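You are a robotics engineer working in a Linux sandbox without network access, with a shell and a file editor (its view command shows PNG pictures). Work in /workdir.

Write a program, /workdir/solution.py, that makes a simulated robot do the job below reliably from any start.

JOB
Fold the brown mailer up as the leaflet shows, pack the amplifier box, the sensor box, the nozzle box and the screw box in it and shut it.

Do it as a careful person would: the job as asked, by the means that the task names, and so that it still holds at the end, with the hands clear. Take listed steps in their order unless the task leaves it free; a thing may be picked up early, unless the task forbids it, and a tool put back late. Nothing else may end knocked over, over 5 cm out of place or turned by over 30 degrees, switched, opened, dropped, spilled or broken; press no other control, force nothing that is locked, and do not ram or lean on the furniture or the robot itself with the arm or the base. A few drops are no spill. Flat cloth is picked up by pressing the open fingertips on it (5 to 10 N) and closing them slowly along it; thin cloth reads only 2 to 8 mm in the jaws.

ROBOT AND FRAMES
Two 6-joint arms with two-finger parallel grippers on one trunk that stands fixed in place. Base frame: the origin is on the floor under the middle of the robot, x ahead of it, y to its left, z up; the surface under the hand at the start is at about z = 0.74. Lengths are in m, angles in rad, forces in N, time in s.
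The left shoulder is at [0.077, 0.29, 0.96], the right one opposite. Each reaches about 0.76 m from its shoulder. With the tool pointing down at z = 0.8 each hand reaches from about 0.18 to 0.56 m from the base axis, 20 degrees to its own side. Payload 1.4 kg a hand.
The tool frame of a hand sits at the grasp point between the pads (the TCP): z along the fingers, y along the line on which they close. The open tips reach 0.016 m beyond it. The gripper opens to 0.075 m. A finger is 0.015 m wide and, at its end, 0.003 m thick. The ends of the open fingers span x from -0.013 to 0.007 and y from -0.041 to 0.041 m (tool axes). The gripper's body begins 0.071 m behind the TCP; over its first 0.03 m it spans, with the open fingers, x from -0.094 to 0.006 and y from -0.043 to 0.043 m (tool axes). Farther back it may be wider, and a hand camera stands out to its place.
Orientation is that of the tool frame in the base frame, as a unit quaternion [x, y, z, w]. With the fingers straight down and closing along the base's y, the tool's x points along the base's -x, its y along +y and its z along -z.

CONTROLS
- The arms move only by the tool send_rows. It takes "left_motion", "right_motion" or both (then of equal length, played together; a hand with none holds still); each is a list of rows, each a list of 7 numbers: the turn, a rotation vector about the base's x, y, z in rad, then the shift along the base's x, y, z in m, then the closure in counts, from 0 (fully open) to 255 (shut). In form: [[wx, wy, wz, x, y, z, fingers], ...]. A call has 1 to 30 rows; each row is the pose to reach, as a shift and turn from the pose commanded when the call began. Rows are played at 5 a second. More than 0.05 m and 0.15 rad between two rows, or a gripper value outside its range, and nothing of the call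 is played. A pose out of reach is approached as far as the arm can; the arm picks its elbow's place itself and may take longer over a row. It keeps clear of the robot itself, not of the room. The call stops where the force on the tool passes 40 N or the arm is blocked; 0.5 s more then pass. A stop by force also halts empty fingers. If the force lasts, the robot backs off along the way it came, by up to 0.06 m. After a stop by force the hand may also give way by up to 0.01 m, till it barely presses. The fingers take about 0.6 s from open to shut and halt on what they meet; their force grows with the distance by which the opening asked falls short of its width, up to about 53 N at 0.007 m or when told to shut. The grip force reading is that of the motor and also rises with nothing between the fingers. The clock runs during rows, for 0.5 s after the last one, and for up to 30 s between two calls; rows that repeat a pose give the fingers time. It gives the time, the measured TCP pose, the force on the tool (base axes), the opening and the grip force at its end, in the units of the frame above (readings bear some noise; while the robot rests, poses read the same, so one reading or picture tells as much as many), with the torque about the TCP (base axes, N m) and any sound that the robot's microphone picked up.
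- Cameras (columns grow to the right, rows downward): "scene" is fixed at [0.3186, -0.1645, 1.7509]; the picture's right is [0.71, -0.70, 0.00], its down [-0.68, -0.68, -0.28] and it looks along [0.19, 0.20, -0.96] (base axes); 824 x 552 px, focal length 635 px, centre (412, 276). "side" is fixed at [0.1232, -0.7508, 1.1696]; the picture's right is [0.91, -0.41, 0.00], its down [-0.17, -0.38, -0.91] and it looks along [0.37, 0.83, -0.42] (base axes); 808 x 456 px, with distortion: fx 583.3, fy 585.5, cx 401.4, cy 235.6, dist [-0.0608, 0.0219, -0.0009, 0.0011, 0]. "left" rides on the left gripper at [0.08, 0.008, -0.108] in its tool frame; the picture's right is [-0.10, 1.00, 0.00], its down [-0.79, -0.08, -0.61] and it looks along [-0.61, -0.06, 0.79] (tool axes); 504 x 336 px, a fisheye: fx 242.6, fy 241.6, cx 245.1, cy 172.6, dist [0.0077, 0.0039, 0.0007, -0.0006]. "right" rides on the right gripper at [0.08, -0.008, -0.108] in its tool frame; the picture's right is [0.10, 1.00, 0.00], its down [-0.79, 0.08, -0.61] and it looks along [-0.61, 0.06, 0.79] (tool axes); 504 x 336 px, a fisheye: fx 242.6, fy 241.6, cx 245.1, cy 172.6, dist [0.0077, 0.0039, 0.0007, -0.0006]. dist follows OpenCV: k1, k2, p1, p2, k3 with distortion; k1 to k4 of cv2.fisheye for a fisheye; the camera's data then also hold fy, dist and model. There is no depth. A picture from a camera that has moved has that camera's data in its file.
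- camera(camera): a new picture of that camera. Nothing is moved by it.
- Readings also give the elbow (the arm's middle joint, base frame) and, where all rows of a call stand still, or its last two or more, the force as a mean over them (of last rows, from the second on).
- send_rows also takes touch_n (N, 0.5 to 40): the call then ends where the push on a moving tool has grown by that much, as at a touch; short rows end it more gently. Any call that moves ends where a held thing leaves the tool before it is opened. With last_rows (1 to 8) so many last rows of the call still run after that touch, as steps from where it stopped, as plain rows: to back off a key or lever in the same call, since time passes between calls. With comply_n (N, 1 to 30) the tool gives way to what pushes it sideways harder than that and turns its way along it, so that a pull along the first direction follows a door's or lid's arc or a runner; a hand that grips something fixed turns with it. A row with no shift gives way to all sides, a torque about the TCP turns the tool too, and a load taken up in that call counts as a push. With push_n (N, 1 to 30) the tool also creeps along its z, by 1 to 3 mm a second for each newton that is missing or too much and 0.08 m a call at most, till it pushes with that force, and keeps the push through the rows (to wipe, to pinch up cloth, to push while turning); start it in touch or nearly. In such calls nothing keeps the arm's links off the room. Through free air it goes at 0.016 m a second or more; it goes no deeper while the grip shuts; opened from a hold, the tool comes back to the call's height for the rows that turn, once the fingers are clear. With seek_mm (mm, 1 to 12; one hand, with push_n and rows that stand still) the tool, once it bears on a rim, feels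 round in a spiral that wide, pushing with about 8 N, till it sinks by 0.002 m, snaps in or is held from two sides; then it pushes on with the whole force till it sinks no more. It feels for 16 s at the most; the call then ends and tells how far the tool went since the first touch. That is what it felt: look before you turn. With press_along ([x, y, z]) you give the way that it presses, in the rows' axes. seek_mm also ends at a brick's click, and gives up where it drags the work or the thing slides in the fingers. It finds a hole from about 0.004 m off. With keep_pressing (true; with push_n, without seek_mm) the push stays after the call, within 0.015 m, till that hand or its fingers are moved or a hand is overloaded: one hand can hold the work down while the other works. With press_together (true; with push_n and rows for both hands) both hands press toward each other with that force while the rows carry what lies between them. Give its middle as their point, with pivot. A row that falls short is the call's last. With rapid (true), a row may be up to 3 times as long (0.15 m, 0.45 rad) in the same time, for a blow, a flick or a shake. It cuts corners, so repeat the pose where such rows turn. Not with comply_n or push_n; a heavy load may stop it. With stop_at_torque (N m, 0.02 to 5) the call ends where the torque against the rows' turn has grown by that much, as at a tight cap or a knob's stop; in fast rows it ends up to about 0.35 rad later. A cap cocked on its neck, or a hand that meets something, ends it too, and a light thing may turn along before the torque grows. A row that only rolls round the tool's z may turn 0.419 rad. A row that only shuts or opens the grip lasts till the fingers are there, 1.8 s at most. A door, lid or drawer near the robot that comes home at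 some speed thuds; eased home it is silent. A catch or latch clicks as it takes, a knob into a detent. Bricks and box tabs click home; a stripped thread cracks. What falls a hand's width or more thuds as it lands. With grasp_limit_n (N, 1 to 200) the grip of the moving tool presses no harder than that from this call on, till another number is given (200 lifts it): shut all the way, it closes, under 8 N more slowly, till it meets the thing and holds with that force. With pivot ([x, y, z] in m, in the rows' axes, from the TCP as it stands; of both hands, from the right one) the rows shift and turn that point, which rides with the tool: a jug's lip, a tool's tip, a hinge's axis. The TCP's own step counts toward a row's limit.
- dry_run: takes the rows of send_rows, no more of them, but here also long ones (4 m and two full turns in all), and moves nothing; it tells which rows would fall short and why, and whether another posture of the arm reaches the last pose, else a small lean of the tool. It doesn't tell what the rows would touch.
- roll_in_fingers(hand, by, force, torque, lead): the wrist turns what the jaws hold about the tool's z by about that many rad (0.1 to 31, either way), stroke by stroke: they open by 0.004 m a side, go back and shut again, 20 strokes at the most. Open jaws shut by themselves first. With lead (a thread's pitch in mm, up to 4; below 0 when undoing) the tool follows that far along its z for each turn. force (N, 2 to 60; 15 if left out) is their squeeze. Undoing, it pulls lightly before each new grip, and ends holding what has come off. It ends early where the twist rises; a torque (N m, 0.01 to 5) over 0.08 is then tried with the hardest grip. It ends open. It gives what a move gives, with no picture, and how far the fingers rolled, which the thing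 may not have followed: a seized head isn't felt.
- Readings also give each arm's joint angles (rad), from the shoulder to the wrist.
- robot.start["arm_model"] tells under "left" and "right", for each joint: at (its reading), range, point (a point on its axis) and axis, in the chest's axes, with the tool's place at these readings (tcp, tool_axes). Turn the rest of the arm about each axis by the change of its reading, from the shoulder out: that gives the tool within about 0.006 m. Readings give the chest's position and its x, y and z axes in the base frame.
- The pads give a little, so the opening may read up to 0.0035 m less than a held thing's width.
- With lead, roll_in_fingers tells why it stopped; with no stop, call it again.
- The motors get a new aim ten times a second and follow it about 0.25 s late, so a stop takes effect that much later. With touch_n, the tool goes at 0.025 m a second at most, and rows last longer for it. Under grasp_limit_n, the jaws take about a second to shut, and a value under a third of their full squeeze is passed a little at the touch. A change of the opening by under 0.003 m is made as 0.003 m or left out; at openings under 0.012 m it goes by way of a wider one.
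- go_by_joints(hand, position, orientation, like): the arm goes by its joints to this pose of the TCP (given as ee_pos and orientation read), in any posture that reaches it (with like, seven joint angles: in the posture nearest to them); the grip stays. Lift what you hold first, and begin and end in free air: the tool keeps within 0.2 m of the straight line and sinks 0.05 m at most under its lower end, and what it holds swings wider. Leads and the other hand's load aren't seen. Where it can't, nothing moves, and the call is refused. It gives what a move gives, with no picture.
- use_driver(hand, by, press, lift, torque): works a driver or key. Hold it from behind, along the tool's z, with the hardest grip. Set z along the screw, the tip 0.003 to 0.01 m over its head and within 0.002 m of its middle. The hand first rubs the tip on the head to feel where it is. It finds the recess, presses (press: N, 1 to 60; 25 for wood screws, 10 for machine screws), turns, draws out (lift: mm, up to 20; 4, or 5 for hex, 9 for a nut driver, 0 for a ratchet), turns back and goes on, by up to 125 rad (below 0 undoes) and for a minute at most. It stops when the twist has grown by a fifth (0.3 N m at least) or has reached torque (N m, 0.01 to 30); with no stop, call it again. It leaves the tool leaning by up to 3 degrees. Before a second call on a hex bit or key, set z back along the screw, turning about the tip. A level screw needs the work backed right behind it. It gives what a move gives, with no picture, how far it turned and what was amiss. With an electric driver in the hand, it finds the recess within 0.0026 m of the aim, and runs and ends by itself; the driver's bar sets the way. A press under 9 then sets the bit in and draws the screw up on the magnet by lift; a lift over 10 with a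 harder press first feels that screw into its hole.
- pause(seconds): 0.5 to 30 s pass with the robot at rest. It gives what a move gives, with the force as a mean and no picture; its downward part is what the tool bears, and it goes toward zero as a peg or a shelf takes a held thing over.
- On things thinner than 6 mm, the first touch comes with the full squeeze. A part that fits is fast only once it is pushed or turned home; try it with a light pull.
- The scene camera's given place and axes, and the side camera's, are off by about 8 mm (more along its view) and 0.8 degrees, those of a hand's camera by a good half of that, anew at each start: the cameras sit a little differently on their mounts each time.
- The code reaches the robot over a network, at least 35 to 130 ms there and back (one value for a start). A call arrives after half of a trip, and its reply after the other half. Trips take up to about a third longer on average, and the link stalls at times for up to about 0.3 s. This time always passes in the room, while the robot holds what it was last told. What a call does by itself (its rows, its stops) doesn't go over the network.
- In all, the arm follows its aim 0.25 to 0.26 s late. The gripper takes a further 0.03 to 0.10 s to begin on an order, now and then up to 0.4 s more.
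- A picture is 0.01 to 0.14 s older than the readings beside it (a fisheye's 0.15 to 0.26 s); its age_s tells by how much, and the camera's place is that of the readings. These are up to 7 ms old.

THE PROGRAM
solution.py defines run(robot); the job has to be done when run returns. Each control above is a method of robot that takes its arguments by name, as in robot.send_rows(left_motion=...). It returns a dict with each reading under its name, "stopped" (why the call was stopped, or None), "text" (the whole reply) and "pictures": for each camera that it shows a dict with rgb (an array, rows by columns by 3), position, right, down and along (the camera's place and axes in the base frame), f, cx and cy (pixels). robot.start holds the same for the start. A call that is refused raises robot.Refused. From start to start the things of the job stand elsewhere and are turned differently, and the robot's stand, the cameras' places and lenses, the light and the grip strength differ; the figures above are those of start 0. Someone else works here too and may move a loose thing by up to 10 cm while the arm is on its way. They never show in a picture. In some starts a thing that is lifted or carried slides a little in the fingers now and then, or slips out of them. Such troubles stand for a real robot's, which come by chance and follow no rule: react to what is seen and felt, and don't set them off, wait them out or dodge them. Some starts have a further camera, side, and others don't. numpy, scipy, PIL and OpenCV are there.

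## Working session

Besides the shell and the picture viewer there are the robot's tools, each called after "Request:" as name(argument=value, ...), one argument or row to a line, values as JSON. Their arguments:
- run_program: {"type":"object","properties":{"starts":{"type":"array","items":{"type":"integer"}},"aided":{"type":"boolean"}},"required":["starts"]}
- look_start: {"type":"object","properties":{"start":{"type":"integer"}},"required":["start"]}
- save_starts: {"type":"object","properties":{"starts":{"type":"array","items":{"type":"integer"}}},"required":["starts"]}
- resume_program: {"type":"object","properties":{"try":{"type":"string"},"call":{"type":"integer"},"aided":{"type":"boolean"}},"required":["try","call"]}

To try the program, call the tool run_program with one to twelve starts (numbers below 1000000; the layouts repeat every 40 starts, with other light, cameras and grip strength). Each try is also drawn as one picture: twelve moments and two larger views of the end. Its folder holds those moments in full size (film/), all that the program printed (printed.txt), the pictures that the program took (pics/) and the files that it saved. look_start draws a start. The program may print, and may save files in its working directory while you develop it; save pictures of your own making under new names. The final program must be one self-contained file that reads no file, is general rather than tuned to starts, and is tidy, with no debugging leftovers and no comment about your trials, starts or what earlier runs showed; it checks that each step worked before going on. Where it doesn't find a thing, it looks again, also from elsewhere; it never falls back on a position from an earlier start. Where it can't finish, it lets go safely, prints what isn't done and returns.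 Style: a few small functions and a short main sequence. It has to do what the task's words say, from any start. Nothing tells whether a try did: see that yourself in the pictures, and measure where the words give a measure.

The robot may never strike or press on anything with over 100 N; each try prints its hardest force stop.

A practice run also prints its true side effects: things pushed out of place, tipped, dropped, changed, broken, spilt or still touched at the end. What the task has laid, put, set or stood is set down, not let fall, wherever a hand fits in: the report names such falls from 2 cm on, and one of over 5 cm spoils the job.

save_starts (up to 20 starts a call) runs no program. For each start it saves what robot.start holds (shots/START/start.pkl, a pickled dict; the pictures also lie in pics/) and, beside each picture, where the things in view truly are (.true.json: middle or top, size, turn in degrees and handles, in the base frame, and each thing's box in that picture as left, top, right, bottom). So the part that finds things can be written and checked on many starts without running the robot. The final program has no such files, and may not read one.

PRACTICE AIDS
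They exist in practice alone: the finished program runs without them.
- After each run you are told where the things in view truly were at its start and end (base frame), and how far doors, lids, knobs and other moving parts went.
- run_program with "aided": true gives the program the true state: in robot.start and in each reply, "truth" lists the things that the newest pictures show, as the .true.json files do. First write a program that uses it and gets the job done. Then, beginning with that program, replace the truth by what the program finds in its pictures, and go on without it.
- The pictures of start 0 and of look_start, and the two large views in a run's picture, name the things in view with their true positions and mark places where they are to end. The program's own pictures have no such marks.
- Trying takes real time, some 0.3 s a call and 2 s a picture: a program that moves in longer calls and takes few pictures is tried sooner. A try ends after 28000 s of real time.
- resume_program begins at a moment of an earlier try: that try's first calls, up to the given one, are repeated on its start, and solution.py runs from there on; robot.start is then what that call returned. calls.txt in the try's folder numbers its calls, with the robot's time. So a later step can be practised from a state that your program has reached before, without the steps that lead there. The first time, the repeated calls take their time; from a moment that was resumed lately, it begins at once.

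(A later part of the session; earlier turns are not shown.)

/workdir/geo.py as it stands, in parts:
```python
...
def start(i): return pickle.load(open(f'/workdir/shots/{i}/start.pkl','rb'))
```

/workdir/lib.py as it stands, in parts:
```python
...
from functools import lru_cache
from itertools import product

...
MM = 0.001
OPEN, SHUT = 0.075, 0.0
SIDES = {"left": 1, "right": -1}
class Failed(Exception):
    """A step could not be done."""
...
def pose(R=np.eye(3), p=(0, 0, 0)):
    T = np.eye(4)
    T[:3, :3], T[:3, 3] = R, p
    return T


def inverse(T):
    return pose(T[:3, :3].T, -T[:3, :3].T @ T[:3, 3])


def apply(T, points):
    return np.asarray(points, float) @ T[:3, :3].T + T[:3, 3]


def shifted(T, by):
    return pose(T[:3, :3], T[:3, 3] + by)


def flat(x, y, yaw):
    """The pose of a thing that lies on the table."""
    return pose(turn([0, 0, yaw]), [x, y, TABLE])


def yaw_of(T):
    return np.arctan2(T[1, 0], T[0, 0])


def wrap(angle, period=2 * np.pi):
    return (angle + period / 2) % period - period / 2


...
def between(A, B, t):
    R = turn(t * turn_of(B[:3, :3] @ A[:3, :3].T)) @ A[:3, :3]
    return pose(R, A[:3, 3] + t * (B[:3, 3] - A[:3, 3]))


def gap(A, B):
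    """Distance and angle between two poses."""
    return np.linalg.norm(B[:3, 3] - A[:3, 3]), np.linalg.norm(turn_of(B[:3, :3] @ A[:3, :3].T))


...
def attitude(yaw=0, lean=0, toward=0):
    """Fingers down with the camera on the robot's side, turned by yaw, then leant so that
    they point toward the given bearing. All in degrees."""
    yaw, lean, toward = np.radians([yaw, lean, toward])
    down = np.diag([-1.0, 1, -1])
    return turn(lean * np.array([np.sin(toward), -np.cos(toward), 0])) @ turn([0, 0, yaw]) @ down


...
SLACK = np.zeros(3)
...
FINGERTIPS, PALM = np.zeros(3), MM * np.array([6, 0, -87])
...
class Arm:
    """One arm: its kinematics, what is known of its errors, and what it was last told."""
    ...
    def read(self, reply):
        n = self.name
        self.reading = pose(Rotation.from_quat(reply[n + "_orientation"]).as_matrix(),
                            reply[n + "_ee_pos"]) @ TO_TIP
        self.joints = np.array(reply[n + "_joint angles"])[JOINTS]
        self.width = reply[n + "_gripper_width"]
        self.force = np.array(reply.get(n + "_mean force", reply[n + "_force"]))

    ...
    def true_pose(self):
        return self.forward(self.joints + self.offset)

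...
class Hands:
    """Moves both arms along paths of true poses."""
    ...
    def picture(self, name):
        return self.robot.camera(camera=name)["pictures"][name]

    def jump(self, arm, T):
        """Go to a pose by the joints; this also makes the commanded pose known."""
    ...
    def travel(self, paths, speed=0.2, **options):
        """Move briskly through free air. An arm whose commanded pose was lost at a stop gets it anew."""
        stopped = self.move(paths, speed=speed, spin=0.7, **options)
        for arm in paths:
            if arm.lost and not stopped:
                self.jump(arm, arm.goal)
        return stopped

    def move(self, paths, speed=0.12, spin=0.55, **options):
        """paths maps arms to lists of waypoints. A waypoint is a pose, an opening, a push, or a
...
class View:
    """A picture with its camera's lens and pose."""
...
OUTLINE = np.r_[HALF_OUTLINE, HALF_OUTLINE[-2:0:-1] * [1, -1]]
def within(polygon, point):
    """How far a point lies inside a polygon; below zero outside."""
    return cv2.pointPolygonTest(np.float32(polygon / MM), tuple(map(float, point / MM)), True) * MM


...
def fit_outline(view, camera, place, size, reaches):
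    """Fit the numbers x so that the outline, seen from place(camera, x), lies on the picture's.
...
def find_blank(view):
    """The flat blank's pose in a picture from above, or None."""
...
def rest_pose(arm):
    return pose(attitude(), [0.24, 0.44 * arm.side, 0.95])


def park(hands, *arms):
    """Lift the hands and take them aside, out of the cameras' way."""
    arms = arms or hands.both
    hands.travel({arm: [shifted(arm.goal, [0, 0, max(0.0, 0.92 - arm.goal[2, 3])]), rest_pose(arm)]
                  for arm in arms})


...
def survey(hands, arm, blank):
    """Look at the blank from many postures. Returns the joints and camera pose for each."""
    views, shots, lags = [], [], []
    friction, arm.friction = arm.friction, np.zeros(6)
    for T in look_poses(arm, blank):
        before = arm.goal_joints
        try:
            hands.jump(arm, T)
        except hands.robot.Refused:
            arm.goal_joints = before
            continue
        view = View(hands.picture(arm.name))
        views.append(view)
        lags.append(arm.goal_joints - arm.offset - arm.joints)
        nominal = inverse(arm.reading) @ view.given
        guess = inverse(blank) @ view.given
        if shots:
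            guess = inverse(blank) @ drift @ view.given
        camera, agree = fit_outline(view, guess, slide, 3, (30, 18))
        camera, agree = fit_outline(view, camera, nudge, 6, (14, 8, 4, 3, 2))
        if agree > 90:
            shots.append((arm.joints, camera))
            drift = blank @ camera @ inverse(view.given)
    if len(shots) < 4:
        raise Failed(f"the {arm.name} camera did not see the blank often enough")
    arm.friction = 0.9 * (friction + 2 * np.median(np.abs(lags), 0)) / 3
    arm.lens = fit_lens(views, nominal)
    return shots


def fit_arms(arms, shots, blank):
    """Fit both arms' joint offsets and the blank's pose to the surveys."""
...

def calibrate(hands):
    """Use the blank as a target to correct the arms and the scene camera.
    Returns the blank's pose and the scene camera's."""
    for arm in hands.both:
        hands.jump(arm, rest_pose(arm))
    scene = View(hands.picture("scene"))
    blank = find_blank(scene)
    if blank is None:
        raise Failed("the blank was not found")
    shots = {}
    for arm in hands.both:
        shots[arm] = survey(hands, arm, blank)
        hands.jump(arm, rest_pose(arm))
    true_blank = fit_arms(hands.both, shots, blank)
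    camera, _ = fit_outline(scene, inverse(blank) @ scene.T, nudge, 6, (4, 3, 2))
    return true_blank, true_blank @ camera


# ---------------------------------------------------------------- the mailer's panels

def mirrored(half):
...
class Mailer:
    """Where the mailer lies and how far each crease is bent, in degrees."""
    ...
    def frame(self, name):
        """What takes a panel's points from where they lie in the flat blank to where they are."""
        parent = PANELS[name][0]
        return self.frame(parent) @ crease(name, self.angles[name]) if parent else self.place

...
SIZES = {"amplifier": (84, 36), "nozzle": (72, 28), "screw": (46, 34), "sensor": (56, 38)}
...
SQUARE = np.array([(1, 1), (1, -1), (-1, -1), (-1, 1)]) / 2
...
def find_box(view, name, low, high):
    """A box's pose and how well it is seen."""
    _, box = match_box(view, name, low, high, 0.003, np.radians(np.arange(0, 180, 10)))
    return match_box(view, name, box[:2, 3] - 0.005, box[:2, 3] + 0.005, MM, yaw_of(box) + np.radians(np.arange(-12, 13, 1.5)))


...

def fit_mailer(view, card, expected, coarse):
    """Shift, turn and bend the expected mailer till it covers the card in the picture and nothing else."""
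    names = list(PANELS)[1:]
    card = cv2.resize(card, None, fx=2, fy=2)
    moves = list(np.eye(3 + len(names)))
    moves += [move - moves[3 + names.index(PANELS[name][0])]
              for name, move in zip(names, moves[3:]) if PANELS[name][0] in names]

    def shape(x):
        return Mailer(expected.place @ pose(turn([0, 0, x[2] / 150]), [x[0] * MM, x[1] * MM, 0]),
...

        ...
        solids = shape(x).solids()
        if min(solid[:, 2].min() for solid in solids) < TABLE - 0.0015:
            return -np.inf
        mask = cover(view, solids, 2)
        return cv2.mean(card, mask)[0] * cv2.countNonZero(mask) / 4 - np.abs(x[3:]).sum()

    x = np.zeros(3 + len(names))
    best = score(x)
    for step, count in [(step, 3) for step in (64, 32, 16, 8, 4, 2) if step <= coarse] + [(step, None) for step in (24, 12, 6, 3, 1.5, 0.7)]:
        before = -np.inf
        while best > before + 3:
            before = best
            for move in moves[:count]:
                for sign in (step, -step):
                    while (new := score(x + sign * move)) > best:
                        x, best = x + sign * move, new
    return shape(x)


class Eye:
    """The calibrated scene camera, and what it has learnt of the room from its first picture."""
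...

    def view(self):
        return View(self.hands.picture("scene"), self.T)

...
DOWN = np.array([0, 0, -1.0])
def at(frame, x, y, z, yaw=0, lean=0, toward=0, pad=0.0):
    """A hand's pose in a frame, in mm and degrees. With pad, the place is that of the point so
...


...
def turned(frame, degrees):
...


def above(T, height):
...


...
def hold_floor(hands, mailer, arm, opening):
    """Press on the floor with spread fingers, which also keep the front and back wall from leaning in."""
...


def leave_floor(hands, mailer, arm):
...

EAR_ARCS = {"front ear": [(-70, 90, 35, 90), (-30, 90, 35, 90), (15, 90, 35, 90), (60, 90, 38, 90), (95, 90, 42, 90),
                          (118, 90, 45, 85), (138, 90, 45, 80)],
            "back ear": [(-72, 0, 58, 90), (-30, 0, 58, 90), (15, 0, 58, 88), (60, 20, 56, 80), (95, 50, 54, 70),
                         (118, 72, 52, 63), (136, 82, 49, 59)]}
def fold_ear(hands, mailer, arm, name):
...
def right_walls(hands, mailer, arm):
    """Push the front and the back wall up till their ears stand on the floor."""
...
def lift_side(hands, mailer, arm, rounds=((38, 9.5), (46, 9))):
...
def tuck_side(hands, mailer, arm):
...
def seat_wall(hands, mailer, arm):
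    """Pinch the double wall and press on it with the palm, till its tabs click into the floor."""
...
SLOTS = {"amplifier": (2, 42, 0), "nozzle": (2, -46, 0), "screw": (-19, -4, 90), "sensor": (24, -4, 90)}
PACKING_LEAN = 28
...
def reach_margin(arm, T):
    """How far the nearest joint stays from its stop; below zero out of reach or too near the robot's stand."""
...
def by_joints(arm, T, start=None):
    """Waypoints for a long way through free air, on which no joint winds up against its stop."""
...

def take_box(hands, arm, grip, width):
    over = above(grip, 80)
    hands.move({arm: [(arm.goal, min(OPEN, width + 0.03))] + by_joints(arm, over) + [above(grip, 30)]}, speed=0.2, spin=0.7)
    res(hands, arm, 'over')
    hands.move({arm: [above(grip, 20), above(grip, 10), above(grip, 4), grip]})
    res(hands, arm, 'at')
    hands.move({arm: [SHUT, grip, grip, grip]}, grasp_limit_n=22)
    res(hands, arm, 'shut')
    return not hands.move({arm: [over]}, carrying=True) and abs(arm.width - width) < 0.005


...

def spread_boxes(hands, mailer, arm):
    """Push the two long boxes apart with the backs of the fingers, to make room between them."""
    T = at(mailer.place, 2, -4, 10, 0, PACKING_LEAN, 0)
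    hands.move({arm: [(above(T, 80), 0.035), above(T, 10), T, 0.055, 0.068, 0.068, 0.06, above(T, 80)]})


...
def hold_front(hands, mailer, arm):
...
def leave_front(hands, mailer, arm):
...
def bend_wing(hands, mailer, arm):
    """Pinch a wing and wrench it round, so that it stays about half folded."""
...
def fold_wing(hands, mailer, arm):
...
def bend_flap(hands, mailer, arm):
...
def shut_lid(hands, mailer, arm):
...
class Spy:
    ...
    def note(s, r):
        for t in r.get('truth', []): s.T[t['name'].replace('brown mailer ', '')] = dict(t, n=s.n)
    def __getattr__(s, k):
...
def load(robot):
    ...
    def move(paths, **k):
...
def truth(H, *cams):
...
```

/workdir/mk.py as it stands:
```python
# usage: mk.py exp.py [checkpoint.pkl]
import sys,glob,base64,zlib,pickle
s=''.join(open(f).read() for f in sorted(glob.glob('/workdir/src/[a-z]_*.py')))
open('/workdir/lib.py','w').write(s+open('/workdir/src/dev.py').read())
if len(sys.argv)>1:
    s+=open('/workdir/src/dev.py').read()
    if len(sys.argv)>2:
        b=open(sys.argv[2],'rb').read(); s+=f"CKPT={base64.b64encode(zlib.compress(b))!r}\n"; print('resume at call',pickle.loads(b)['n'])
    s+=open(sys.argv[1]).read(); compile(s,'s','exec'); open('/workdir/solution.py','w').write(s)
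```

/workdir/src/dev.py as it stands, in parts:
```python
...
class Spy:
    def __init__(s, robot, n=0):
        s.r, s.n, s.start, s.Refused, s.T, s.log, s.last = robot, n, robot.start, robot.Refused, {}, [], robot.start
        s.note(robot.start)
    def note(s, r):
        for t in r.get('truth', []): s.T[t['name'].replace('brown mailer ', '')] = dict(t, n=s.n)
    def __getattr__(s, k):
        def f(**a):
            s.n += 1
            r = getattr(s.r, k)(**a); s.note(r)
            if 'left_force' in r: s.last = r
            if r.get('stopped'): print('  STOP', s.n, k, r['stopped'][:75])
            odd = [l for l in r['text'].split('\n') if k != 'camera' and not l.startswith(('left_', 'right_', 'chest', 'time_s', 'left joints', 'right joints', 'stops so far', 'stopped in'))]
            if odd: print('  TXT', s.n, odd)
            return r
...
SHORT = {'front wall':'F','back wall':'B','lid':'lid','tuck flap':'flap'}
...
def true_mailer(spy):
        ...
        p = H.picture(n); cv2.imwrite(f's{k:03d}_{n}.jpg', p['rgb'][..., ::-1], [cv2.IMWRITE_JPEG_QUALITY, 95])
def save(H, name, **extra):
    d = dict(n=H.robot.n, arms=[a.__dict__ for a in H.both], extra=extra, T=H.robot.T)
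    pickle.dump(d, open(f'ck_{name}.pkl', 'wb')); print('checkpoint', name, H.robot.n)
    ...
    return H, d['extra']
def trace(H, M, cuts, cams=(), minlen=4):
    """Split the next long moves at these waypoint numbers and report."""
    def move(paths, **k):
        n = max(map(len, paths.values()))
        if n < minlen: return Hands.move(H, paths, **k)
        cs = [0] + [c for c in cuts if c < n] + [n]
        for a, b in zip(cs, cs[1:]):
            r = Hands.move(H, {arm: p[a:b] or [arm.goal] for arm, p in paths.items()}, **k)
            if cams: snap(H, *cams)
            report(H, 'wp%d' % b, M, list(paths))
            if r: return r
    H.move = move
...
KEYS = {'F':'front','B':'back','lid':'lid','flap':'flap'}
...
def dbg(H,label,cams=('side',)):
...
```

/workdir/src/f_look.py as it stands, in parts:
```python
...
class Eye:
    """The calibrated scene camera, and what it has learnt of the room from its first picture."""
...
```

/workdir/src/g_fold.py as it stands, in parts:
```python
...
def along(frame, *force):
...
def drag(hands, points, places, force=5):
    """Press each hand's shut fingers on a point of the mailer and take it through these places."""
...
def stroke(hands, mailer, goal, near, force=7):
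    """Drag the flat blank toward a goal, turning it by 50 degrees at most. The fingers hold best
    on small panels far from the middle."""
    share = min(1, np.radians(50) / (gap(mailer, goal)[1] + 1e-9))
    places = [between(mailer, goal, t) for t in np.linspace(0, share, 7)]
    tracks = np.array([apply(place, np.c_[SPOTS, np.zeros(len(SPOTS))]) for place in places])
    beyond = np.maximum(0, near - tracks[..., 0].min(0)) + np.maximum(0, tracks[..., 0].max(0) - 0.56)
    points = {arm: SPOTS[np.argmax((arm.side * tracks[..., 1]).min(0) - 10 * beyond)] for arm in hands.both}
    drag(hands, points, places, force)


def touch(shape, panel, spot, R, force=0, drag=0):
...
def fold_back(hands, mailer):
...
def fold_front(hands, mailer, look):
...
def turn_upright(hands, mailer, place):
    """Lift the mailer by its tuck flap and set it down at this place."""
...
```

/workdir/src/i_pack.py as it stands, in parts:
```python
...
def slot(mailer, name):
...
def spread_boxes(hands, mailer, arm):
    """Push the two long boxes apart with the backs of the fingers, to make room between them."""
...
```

```bash
cd /workdir && python3 - <<'E'
import re
s=open('src/d_calib.py').read()
s=s[:s.index('def calibrate(hands):')]+'''def calibrate(hands):
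    """Use the blank as a target to correct the arms and the scene camera.
    Returns the scene camera's view and the blank's pose."""
    shots, blank = {}, None
    for attempt in range(4):
        for arm in hands.both:
            hands.jump(arm, shifted(rest_pose(arm), [-0.04 * attempt, 0, 0]))
        scene = View(hands.picture("scene"))
        before, blank = blank, find_blank(scene)
        if blank is None:
            continue
        if before is not None and np.less(gap(before, blank), [0.002, 0.01]).all() and all(map(len, shots.values())):
            true_blank = fit_arms(hands.both, shots, blank)
            scene.T = true_blank @ fit_outline(scene, inverse(blank) @ scene.T, nudge, 6, (4, 3, 2))[0]
            return scene, true_blank
        for arm in hands.both:
            shots[arm] = survey(hands, arm, blank)
            hands.jump(arm, rest_pose(arm))
    raise Failed("the flat mailer was not seen well enough")
'''
s=s.replace('''        raise Failed(f"the {arm.name} camera did not see the blank often enough")
''','''        arm.friction = friction
        return []
''')
s=s.replace('''        for arm in hands.both:
            hands.jump(arm, shifted(rest_pose(arm), [-0.04 * attempt, 0, 0]))
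        scene =''','''        scene =''').replace('''    shots, blank = {}, None
''','''    shots, blank = {}, None
    for arm in hands.both:
        hands.jump(arm, rest_pose(arm))
''').replace('''        if blank is None:
            continue
''','''        if blank is None:
            hands.travel({arm: [shifted(arm.goal, [-0.04, 0.04 * arm.side, 0])] for arm in hands.both})
            continue
''').replace("for attempt in range(4)","for _ in range(4)")
open('src/d_calib.py','w').write(s)

s=open('src/f_look.py').read()
s=s.replace('''    return shape(x)


class''','''    return best, shape(x)


class''')
s=s[:s.index('    def view(self):')]+'''    def view(self, arm=None):
        if arm:
            return View(self.hands.picture(arm.name), arm.true_pose() @ arm.lens)
        return View(self.hands.picture("scene"), self.T)

    def mailer(self, place, *shapes):
        """The mailer as it lies now. The search starts from this place, with each of these sets of angles."""
        view = self.view()
        card = self.card(view) * self.plain * self.free(view)
        return max((fit_mailer(view, card, Mailer(place, angles)) for angles in shapes), key=lambda fit: fit[0])[1]

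    def boxes(self, names):
        """Where these boxes are on the table. The hands' cameras look for what the scene camera misses."""
        found, (low, high) = {}, self.table
        for arm in (None, *self.hands.both):
            if arm:
                self.hands.travel({arm: [pose(attitude(0, 5, 0), [0.42, 0.25 * arm.side, 1.0])]})
            view = self.view(arm)
            if arm:
                park(self.hands, arm)
            for name in set(names) - set(found):
                score, box = find_box(view, name, low, high + [0.1, 0])
                print('   box', name, '%.2f' % score, box[:2, 3] / MM)
                if score > 0.6:
                    found[name] = box
            if len(found) == len(names):
                return found
        raise Failed(f"the {' and the '.join(set(names) - set(found))} box was not found")
'''
s=s.replace("def fit_mailer(view, card, expected, coarse):","def fit_mailer(view, card, expected):")
s=s.replace("for step, count in [(step, 3) for step in (64, 32, 16, 8, 4, 2) if step <= coarse] + [(step, None) for step in (24, 12, 6, 3, 1.5, 0.7)]:",
 "for step, count in [(step, 3) for step in (64, 32, 16, 8, 4, 2)] + [(step, None) for step in (24, 12, 6, 3, 1.5, 0.7)]:")
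open('src/f_look.py','w').write(s)

for f in ('g_fold','h_sides'):
    s=open(f'src/{f}.py').read()
    s,n=re.subn(r'hands\.move\((\{(?:[^{}]|\n)*?\}), speed=0\.2\)',r'hands.travel(\1)',s); print(f,n)
    open(f'src/{f}.py','w').write(s)

s=open('src/i_pack.py').read()
a,b=s.index('def take_box'),s.index('def spread_boxes')
s=s[:a]+'''def reaches(arm, T):
    return all(reach_margin(arm, above(T, height)) > 0.05 for height in (0, 70))


def hold(turned_by, lean):
    """A hand's pose in a box's frame."""
    return at(turned(np.eye(4), turned_by), 0, 0, 3.5, 0, lean, 0)


def span(name, turned_by):
    return MM * SIZES[name][turned_by % 180 == 0]


def packing_holds(name):
    return [(SLOTS[name][2] + flip, PACKING_LEAN) for flip in (0, 180)]


def any_holds(name):
    turns = [SLOTS[name][2] + by for by in (0, 180, 90, 270) if span(name, SLOTS[name][2] + by) < 0.06]
    return [(turned_by, lean) for lean in (PACKING_LEAN, 10, 45) for turned_by in turns]


def grips(hands, box, holds, skews=(0,)):
    """The arms that reach a box with one of these holds, the nearer one first. A box that is
    taken askew turns straight between the fingers."""
    arms = sorted(hands.both, key=lambda arm: -arm.side * box[1, 3])
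    for skew, arm, held in product(skews, arms, holds):
        if reaches(arm, turned(box, skew) @ hold(*held)):
            yield arm, held, turned(box, skew) @ hold(*held)


def take_box(hands, eye, arm, name, box, grip, width):
    """Pick a box up, if it is still there when the hand arrives."""
    over = above(grip, 80)
    hands.travel({arm: [(arm.goal, min(OPEN, width + 0.03))] + by_joints(arm, over) + [above(grip, 45)]})
    score, seen = find_box(eye.view(arm), name, box[:2, 3] - 0.02, box[:2, 3] + 0.02)
    print('   hand sees', name, '%.2f' % score, (seen[:2, 3] - box[:2, 3]) / MM)
    if score < 0.45 or gap(seen, box)[0] > 0.014:
        return False
    hands.move({arm: [above(grip, 30), above(grip, 20), above(grip, 10), above(grip, 4), grip]})
    hands.move({arm: [SHUT, grip, grip, grip]}, grasp_limit_n=22)
    if abs(arm.width - width) < 0.005 and not hands.move({arm: [over]}, carrying=True):
        return True
    hands.move({arm: [min(OPEN, width + 0.03), over]}, grasp_limit_n=200)
    return False


def put_box(hands, arm, goal, width, via=()):
    over, path, last = above(goal, 80), [], arm.goal
    for T in (*via, over):
        path, last = path + by_joints(arm, T, last), T
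    if hands.move({arm: path + [above(goal, 30)]}, speed=0.2, spin=0.7, carrying=True):
        hands.move({arm: [arm.goal]}, grasp_limit_n=200)
        return False
    hands.move({arm: [above(goal, 16), above(goal, 8), above(goal, 3), (goal, 1.5 * DOWN)]}, speed=0.1)
    arm.opening = arm.width - 0.002
    hands.move({arm: [width + 0.005, (goal, SLACK), above(goal, 14), over]}, grasp_limit_n=200)
    return True


def outline(place, corners):
    return apply(place, np.c_[corners, np.zeros(len(corners))])[:, :2]


def rectangle(place, first, last, half):
    return outline(place, MM * np.array([(first, half), (last, half), (last, -half), (first, -half)]))


def busy_zones(blank, sideways, upright):
    """The parts of the table over which the mailer or the hands pass while it is folded."""
    zones = [outline(pose(between(blank, sideways, t)[:3, :3], between(blank, sideways, min(1, t + ahead))[:3, 3]), OUTLINE)
             for t in np.linspace(0, 1, 10) for ahead in (0, 0.3)]
    zones += [rectangle(between(sideways, upright, t), -90, 90, 220) for t in np.linspace(0, 1, 5)]
    return zones + [rectangle(sideways, -200, 340, 55), rectangle(upright, -70, 70, 320), rectangle(upright, 0, 300, 150)]


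def room(zones, point):
    return -max(within(zone, point) for zone in zones)


def radius(name):
    return MM * np.hypot(*SIZES[name]) / 2


def parking_places(eye, zones, name, boxes):
    """Spots on the table that are clear of the zones and of the other boxes, the best first."""
    low, high = eye.table
    middle = flat(high[0], (low[1] + high[1]) / 2, 0)
    zones = zones + [rectangle(middle, -20, 300, 200)]
    spots = []
    for spot in product(np.arange(low[0] + 0.06, high[0] + 0.1, 0.02), np.arange(low[1] + 0.055, high[1] - 0.05, 0.02)):
        free = min([room(zones, np.array(spot))] + [np.linalg.norm(box[:2, 3] - spot) - radius(other) - 0.01
                                                   for other, box in boxes.items() if other != name]) - radius(name)
        if free > -0.02:
            spots.append((0.05 * np.linalg.norm(boxes[name][:2, 3] - spot) - min(free, 0.02), spot))
    return [spot for _, spot in sorted(spots)]


def plan_parking(hands, eye, zones, name, boxes):
    """An arm, its grip on a box, the box's width there, and where the hand is to set it down."""
    options = list(islice(grips(hands, boxes[name], any_holds(name), (0, 15, -15, 30, -30)), 3))
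    for spot in parking_places(eye, zones, name, boxes):
        for (arm, held, grip), yaw in product(options, (0, 40, -40)):
            box = flat(*spot, np.radians(yaw - held[0]))
            if arm.side * spot[1] > -0.15 and reaches(arm, box @ hold(*held)) and any(grips(hands, box, packing_holds(name))):
                return arm, grip, span(name, held[0]), box @ hold(*held)
    raise Failed(f"there is no place for the {name} box")


def in_the_way(hands, zones, boxes):
    return [name for name, box in boxes.items() if room(zones, box[:2, 3]) < radius(name)
            or not any(grips(hands, box, packing_holds(name)))]


'''+s[b:]
open('src/i_pack.py','w').write(s)
s=open('src/a_math.py').read()
s=s.replace("from itertools import product","from itertools import islice, product")
open('src/a_math.py','w').write(s)
E
cat > src/k_main.py <<'E'


# ---------------------------------------------------------------- the job

def work_places(eye, blank):
    """Where the mailer is folded: first with its lid to one side, then with it away from the robot."""
    (near, right), (_, left) = eye.table
    side = np.sign(blank[1, 0])
    y = np.clip([-0.06 * side, 0], right + 0.25, left - 0.25)
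    return flat(np.clip(near + 0.19, 0.39, 0.44), y[0], side * np.pi / 2), flat(max(0.39, near + 0.1), y[1], 0)
E
python3 mk.py; cat > t.py <<'E'
from lib import *
import geo,json,time,pickle
D=pickle.load(open('tables.pkl','rb')); ims=[]
class H: both=tuple(Arm(n,geo.start(8)) for n in SIDES)
for i in range(30):
    T=geo.truth(i); m=T['brown mailer']; tb=flat(*m['centre'][:2],np.radians(m['yaw']+90))
    lo,hi=D[i]; lo[0]=min(.3,round(lo[0]/.05)*.05); hi[0]=lo[0]+.445
    class eye: table=(lo,hi)
    boxes={n:flat(*T[n+' box']['centre'][:2],np.radians(T[n+' box']['yaw'])) for n in SIZES}
    A,B=work_places(eye,tb); Z=busy_zones(tb,A,B); t0=time.time()
    im=np.zeros((270,400,3),np.uint8); px=lambda p: np.int32(np.c_[200-330*p[:,1],300-330*p[:,0]])
    cv2.fillPoly(im,[px(rectangle(flat(lo[0],lo[1]+.425,0),0,630,425))],(120,120,120)); cv2.fillPoly(im,[px(rectangle(flat(hi[0],lo[1]+.425,0),0,100,180))],(230,230,230))
    for z in Z: cv2.fillPoly(im,[px(z)],(60,90,120))
    cv2.polylines(im,[px(outline(tb,OUTLINE))],True,(90,150,200))
    draw=lambda n,c: cv2.polylines(im,[px(outline(boxes[n],SQUARE*SIZES[n]*MM))],True,c)
    for n in boxes: draw(n,(0,0,255))
    out=''
    for n in in_the_way(H,Z,boxes):
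        try: arm,grip,w,goal=plan_parking(H,eye,Z,n,boxes)
        except Failed as e: out+=f' {n[:3]}:NONE'; continue
        k=flat(*goal[:2,3],np.arctan2(-goal[1,0],-goal[0,0])+(0 if abs(w/MM-SIZES[n][1])<.1 else np.pi/2)); boxes[n]=k; out+=f' {n[:3]}:{arm.name[0]}{(room(Z,k[:2,3])-radius(n))/MM:.0f}'
    for n in boxes: draw(n,(0,255,0))
    print(i,out,'%.0fs'%(time.time()-t0),end=';\n'[i%2]); cv2.putText(im,str(i),(5,20),0,.6,(255,255,255)); ims.append(im)
cv2.imwrite('v/m.png',np.vstack([np.hstack(ims[i:i+5]) for i in range(0,30,5)]))
E
python3 t.py
```

```text
g_fold 4
h_sides 2
0  noz:r26 scr:r21 sen:l19 7s;1  amp:l22 noz:r30 sen:l26 1s
2  amp:l20 scr:r80 sen:l5 8s;3  noz:r-8 13s
4  noz:r22 scr:r22 sen:l37 1s;5  noz:r47 scr:r21 1s
6  noz:r13 scr:r56 1s;7  amp:l63 sen:l-3 11s
8  amp:l20 scr:r25 sen:l22 1s;9  amp:l35 noz:r22 1s
10  amp:l28 scr:r104 sen:l72 6s;11  amp:l25 noz:r28 sen:l12 12s
12  amp:l24 noz:r20 sen:l16 7s;13  amp:l28 noz:r36 scr:r106 sen:l21 35s
14  amp:l26 noz:r34 scr:r6 8s;15  amp:l40 noz:r31 scr:r27 sen:l30 2s
16  amp:l20 noz:r121 sen:l26 1s;17  amp:l29 noz:r32 scr:r28 sen:l43 1s
18  amp:l11 noz:r26 6s;19  amp:l28 scr:r31 1s
20  noz:r31 sen:l28 1s;21  amp:l26 sen:l76 1s
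22  amp:l4 scr:r25 8s;23  noz:r23 scr:r22 1s
24  amp:l21 scr:r88 sen:l23 8s;25  noz:r21 scr:r34 sen:l28 1s
26  amp:l38 noz:r27 1s;27  amp:l38 noz:r31 scr:r23 4s
28  amp:l24 noz:r63 sen:l71 3s;29  amp:l29 scr:r23 sen:l9 10s
```

View /workdir/v/m.png

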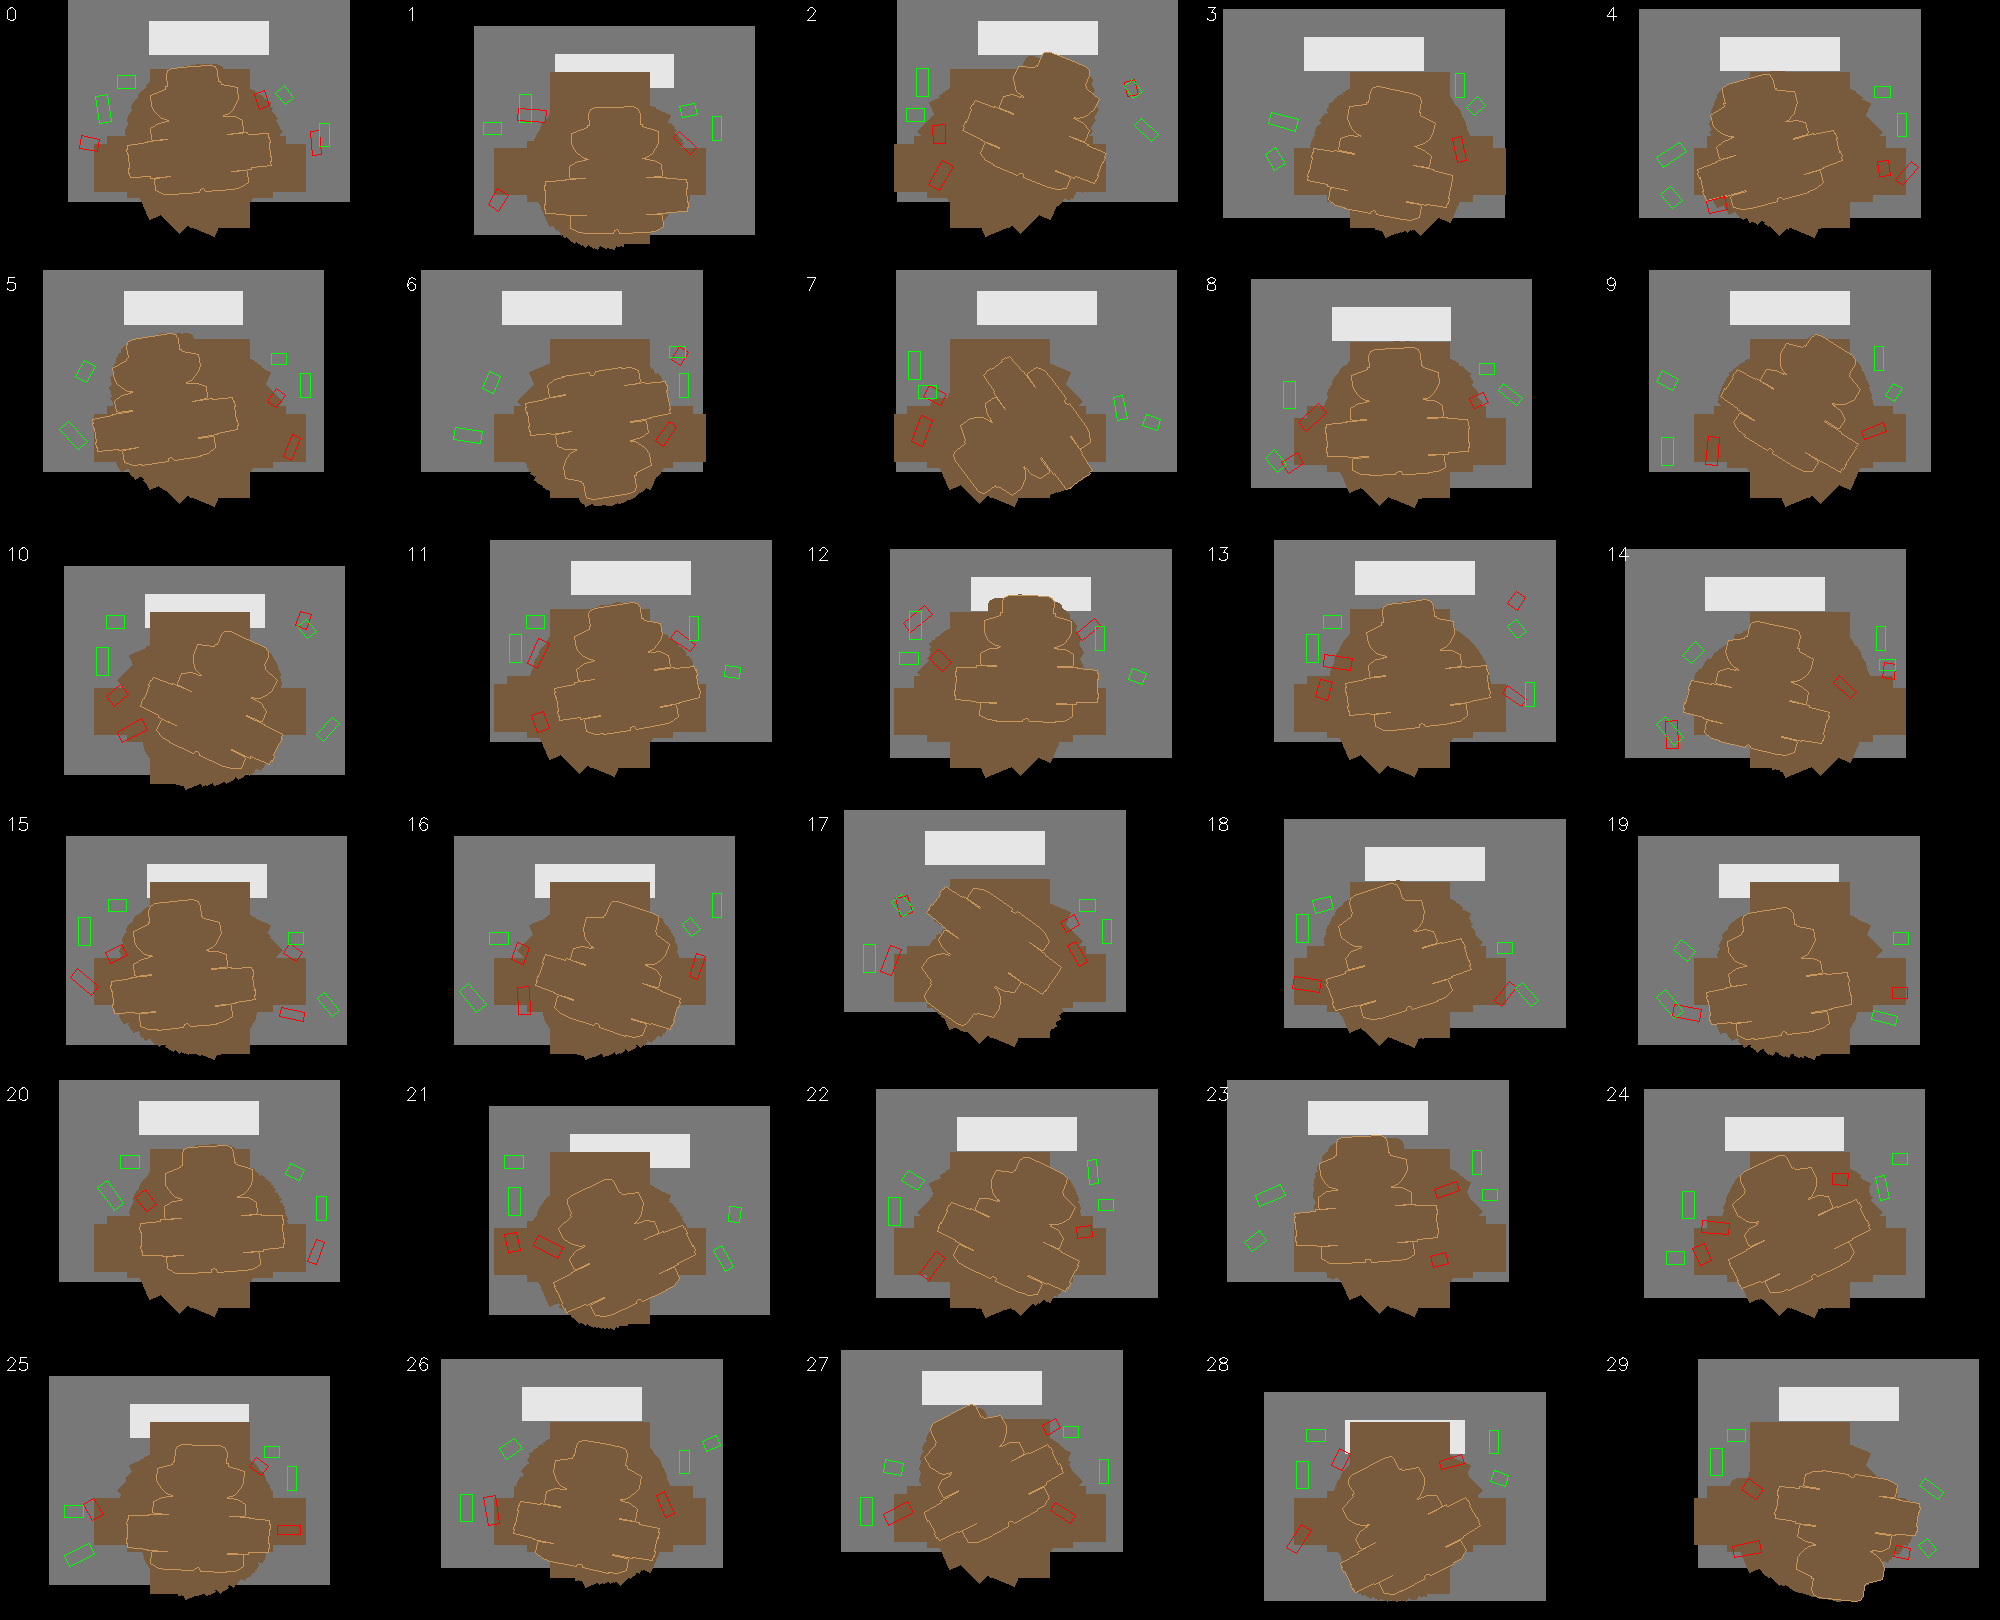

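```bash
cd /workdir && python3 - <<'E'
s=open('src/i_pack.py').read()
s=s.replace('''    return all(reach_margin(arm, above(T, height)) > 0.05 for height in (0, 70))''','''    near = np.linalg.norm(apply(T, [-0.044, 0, -0.18]) - arm.points[1]) < 0.53
    return near and all(reach_margin(arm, above(T, height)) > 0.05 for height in (0, 70))''')
open('src/i_pack.py','w').write(s)
s=open('src/dev.py').read()
s=s[:s.index('def save(H')]+'''LOG=[]; LOOKS_LOG=[]; say=print
def print(*a):
    LOG.append(' '.join(map(str,a)))
def flush():
    open('log.txt','w').write('\\n'.join(LOG)+'\\n'); pickle.dump(LOOKS_LOG,open('looks.pkl','wb'))
def save(H, name, **extra):
    if 'eye' in extra: extra['eye']={k:v for k,v in extra['eye'].__dict__.items() if k!='hands'}
    if 'm' in extra: extra['m']=(extra['m'].place,extra['m'].angles)
    d = dict(n=H.robot.n, arms=[a.__dict__ for a in H.both], extra=extra, T=H.robot.T)
    pickle.dump(d, open(f'ck_{name}.pkl', 'wb')); print('checkpoint', name, H.robot.n)
def load(robot):
    d = pickle.loads(zlib.decompress(base64.b64decode(CKPT)))
    H = Hands.__new__(Hands); H.robot = Spy(robot, d['n']); H.heard = ''; H.robot.T = d['T']
    H.both = tuple(Arm.__new__(Arm) for _ in range(2)); H.left, H.right = H.both
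    for a, x in zip(H.both, d['arms']): a.push = SLACK; a.lapsed = False; a.lost = True; a.bearing = FINGERTIPS; a.__dict__.update(x)
    X=d['extra']
    if 'eye' in X: e=Eye.__new__(Eye); e.__dict__.update(X['eye']); e.hands=H; X['eye']=e; X['m']=Mailer(*X['m'])
    return H, X
'''+s[s.index('def trace('):]
s+='''NAMES={v:k for k,v in KEYS.items()}
_mailer=Eye.mailer
def mailer_logged(eye,place,*shapes):
    m=_mailer(eye,place,*shapes); H=eye.hands; spy=H.robot
    LOOKS_LOG.append(dict(n=spy.n,place=place,shapes=shapes,joints=[a.joints for a in H.both],got=(m.place,m.angles),T=dict(spy.T),t=spy.time))
    out=f'[{spy.n}] SEE {m.place[:2,3]/MM} {np.degrees(yaw_of(m.place)):.1f}'
    if 'brown mailer' in spy.T:
        t=true_mailer(spy); out+=f' err {(m.place[:2,3]-t[:2,3])/MM} {np.degrees(wrap(yaw_of(m.place)-yaw_of(t))):.1f}'
    ta={KEYS[SHORT[k]]: t for k, t in spy.T.items() if k in SHORT}
    for k,a in m.angles.items():
        t=ta.get(k)
        if k!='floor' and (abs(a)>8 or (t and abs(t['now'])>8)): out+=f" {NAMES[k]}={a:.0f}"+(f"/{t['now']:.0f}"+'?'*(t['n']!=spy.n) if t else '')
    print(out); return m
Eye.mailer=mailer_logged
'''
s=s.replace("        s.note(robot.start)\n","        s.time = 0; s.note(robot.start)\n").replace("            if 'left_force' in r: s.last = r\n","            if 'left_force' in r: s.last = r\n            s.time = r.get('time_s', s.time)\n")
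open('src/dev.py','w').write(s)
E
cat >> src/k_main.py <<'E'


def pair(name, degrees):
    return {(name, side): degrees for side in (1, -1)}


def side_wall(side):
    return {(name, side): 90 for name in ("outer", "top", "inner")}


FLAT = {}
BACK_UP = {"back": 95, "lid": -23} | pair("back ear", -44)
WALLS_UP = BACK_UP | {"front": 97} | pair("front ear", -44)
EARS_IN = {"front": 82, "back": 82, "lid": -22} | pair("front ear", 90) | pair("back ear", 90)
OPEN_BOX = EARS_IN | {"front": 90, "back": 90} | side_wall(1) | side_wall(-1)
WINGS_IN = OPEN_BOX | pair("wing", 90)
CLOSED = WINGS_IN | {"lid": 90, "flap": 90}


def make_room(hands, eye, mailer):
    """Set aside the boxes that lie where the mailer is folded."""
    zones, moved = busy_zones(mailer.place, *eye.places), set()
    for _ in range(9):
        boxes = eye.boxes(SIZES)
        names = [name for name in in_the_way(hands, zones, boxes) if name not in moved]
        if not names:
            return eye.mailer(mailer.place, FLAT)
        name = names[0]
        arm, grip, width, goal = plan_parking(hands, eye, zones, name, boxes)
        print('park', name, arm.name, goal[:2, 3] / MM)
        if take_box(hands, eye, arm, name, boxes[name], grip, width) and put_box(hands, arm, goal, width):
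            moved.add(name)
        park(hands, arm)
    raise Failed("the boxes could not be set aside")


def lay_sideways(hands, eye, mailer):
    place = eye.places[0]
    for _ in range(10):
        if np.less(gap(mailer.place, place), [0.018, 0.08]).all():
            return mailer
        guess = stroke(hands, mailer.place, place, eye.table[0][0] + 0.02)
        park(hands)
        mailer = eye.mailer(guess, FLAT)
    raise Failed("the blank could not be turned")


def raise_back(hands, eye, mailer):
    fold_back(hands, Mailer(mailer.place))
    mailer = eye.mailer(mailer.place, BACK_UP, FLAT)
    if mailer.angles["back"] < 70:
        raise Failed("the back wall is not up")
    return mailer


def raise_front(hands, eye, mailer):
    shape = {name: mailer.angles[name] for name in ("back", "lid")}
    fold_front(hands, Mailer(mailer.place, shape),
               lambda m: Mailer(eye.mailer(m.place, BACK_UP | {"front": 10}).place, shape))
    mailer = eye.mailer(mailer.place, WALLS_UP, BACK_UP)
    if mailer.angles["front"] < 70:
        raise Failed("the front wall is not up")
    return mailer


def lay_upright(hands, eye, mailer):
    turn_upright(hands, mailer, eye.places[1])
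    return eye.mailer(eye.places[1], WALLS_UP)


def fold_ears(hands, eye, mailer):
    mailer = Mailer(mailer.place, EARS_IN)
    for arm in hands.both:
        hold_floor(hands, mailer, hands.other(arm), 0.071)
        for name in EAR_ARCS:
            fold_ear(hands, mailer, arm, name)
        leave_floor(hands, mailer, hands.other(arm))
        park(hands)
        mailer = Mailer(eye.mailer(mailer.place, EARS_IN, WALLS_UP).place, EARS_IN)
    return mailer


def roll_side(hands, eye, mailer, arm, before):
    holder, mailer = hands.other(arm), Mailer(mailer.place)
    hold_floor(hands, mailer, holder, 0.04)
    hands.move({holder: [along(mailer.place, 0, 4 * arm.side, -17)]})
    if not before:
        right_walls(hands, mailer, arm)
    lift_side(hands, mailer, arm)
    dbg(hands, 'lifted', (arm.name,))
    tuck_side(hands, mailer, arm)
    dbg(hands, 'tucked', (arm.name,))
    clicked = seat_wall(hands, mailer, arm)
    leave_floor(hands, mailer, holder)
    park(hands)
    mailer = eye.mailer(mailer.place, EARS_IN | before | side_wall(arm.side), EARS_IN | before)
    if not clicked:
        raise Failed(f"the {arm.name} wall has not clicked in")
    return mailer


def roll_right(hands, eye, mailer):
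    return roll_side(hands, eye, mailer, hands.right, {})


def roll_left(hands, eye, mailer):
    return roll_side(hands, eye, mailer, hands.left, side_wall(-1) | {"front": 90, "back": 90})


def pack(hands, eye, mailer):
    for name in SIZES:
        for _ in range(4):
            box = eye.boxes([name])[name]
            option = next(grips(hands, box, packing_holds(name), (0, 15, -15)), None)
            if option is None:
                raise Failed(f"the {name} box is out of reach")
            arm, held, grip = option
            width, goal = span(name, held[0]), slot(mailer, name) @ hold(*packing_holds(name)[0])
            via = pose(goal[:3, :3], apply(mailer.place, [-0.015, 0.23 * arm.side, 0.1]))
            done = take_box(hands, eye, arm, name, box, grip, width) and put_box(hands, arm, goal, width, [via])
            if done and name == "nozzle":
                spread_boxes(hands, mailer, arm)
            hands.travel({arm: [via]} if done else {arm: [arm.goal]})
            park(hands, arm)
            mailer = eye.mailer(mailer.place, OPEN_BOX)
            if done:
                break
        else:
            raise Failed(f"the {name} box could not be packed")
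    return mailer


def fold_wings(hands, eye, mailer):
    shape = {"front": 90, "back": 90, "lid": mailer.angles["back"] + mailer.angles["lid"] - 90}
    for arm in (hands.right, hands.left):
        mailer = Mailer(mailer.place, shape)
        hold_front(hands, mailer, hands.other(arm))
        bend_wing(hands, mailer, arm)
        fold_wing(hands, mailer, arm)
        leave_front(hands, mailer, hands.other(arm))
        park(hands)
        mailer = eye.mailer(mailer.place, WINGS_IN, OPEN_BOX)
    return mailer


def shut(hands, eye, mailer):
    mailer = Mailer(mailer.place, {"front": 90, "back": 90, "lid": mailer.angles["back"] + mailer.angles["lid"] - 90})
    hold_front(hands, mailer, hands.right)
    bend_flap(hands, mailer, hands.left)
    shut_lid(hands, mailer, hands.left)
    return eye.mailer(mailer.place, CLOSED, WINGS_IN)


STEPS = [make_room, lay_sideways, raise_back, raise_front, lay_upright, fold_ears, roll_right, roll_left, pack, fold_wings, shut]
E
python3 - <<'E'
s=open('/workdir/src/g_fold.py').read()
s=s.replace('''    drag(hands, points, places, force)
''','''    drag(hands, points, places, force)
    return places[4]
''')
open('/workdir/src/g_fold.py','w').write(s)
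E
cat > exp.py <<'E'
import traceback,time
UNTIL=99
def run(robot):
    t0=time.time(); k=-1
    try:
        if 'CKPT' in globals():
            H,X=load(robot); eye,m,first=X['eye'],X['m'],X['stage']
        else:
            H=Hands(Spy(robot)); view,blank=calibrate(H); eye=Eye(H,view,blank); m=Mailer(blank); first=0
            eye.places=work_places(eye,blank); print('table',eye.table[0]/MM,'offsets',[np.degrees(a.offset) for a in H.both])
        for k in range(first,min(UNTIL,len(STEPS))):
            save(H,str(k),eye=eye,m=m,stage=k); print('====',k,STEPS[k].__name__,'t %.0f real %.0f'%(H.robot.time,time.time()-t0))
            m=STEPS[k](H,eye,m)
        save(H,str(k+1),eye=eye,m=m,stage=k+1); say('END',LOG[-2][:300])
    except Exception as e:
        print(traceback.format_exc()); say('FAILED',k,repr(e)[:300])
    finally:
        flush(); say('real %.0f'%(time.time()-t0))
E
python3 mk.py exp.py
```

```text
(no output)
```

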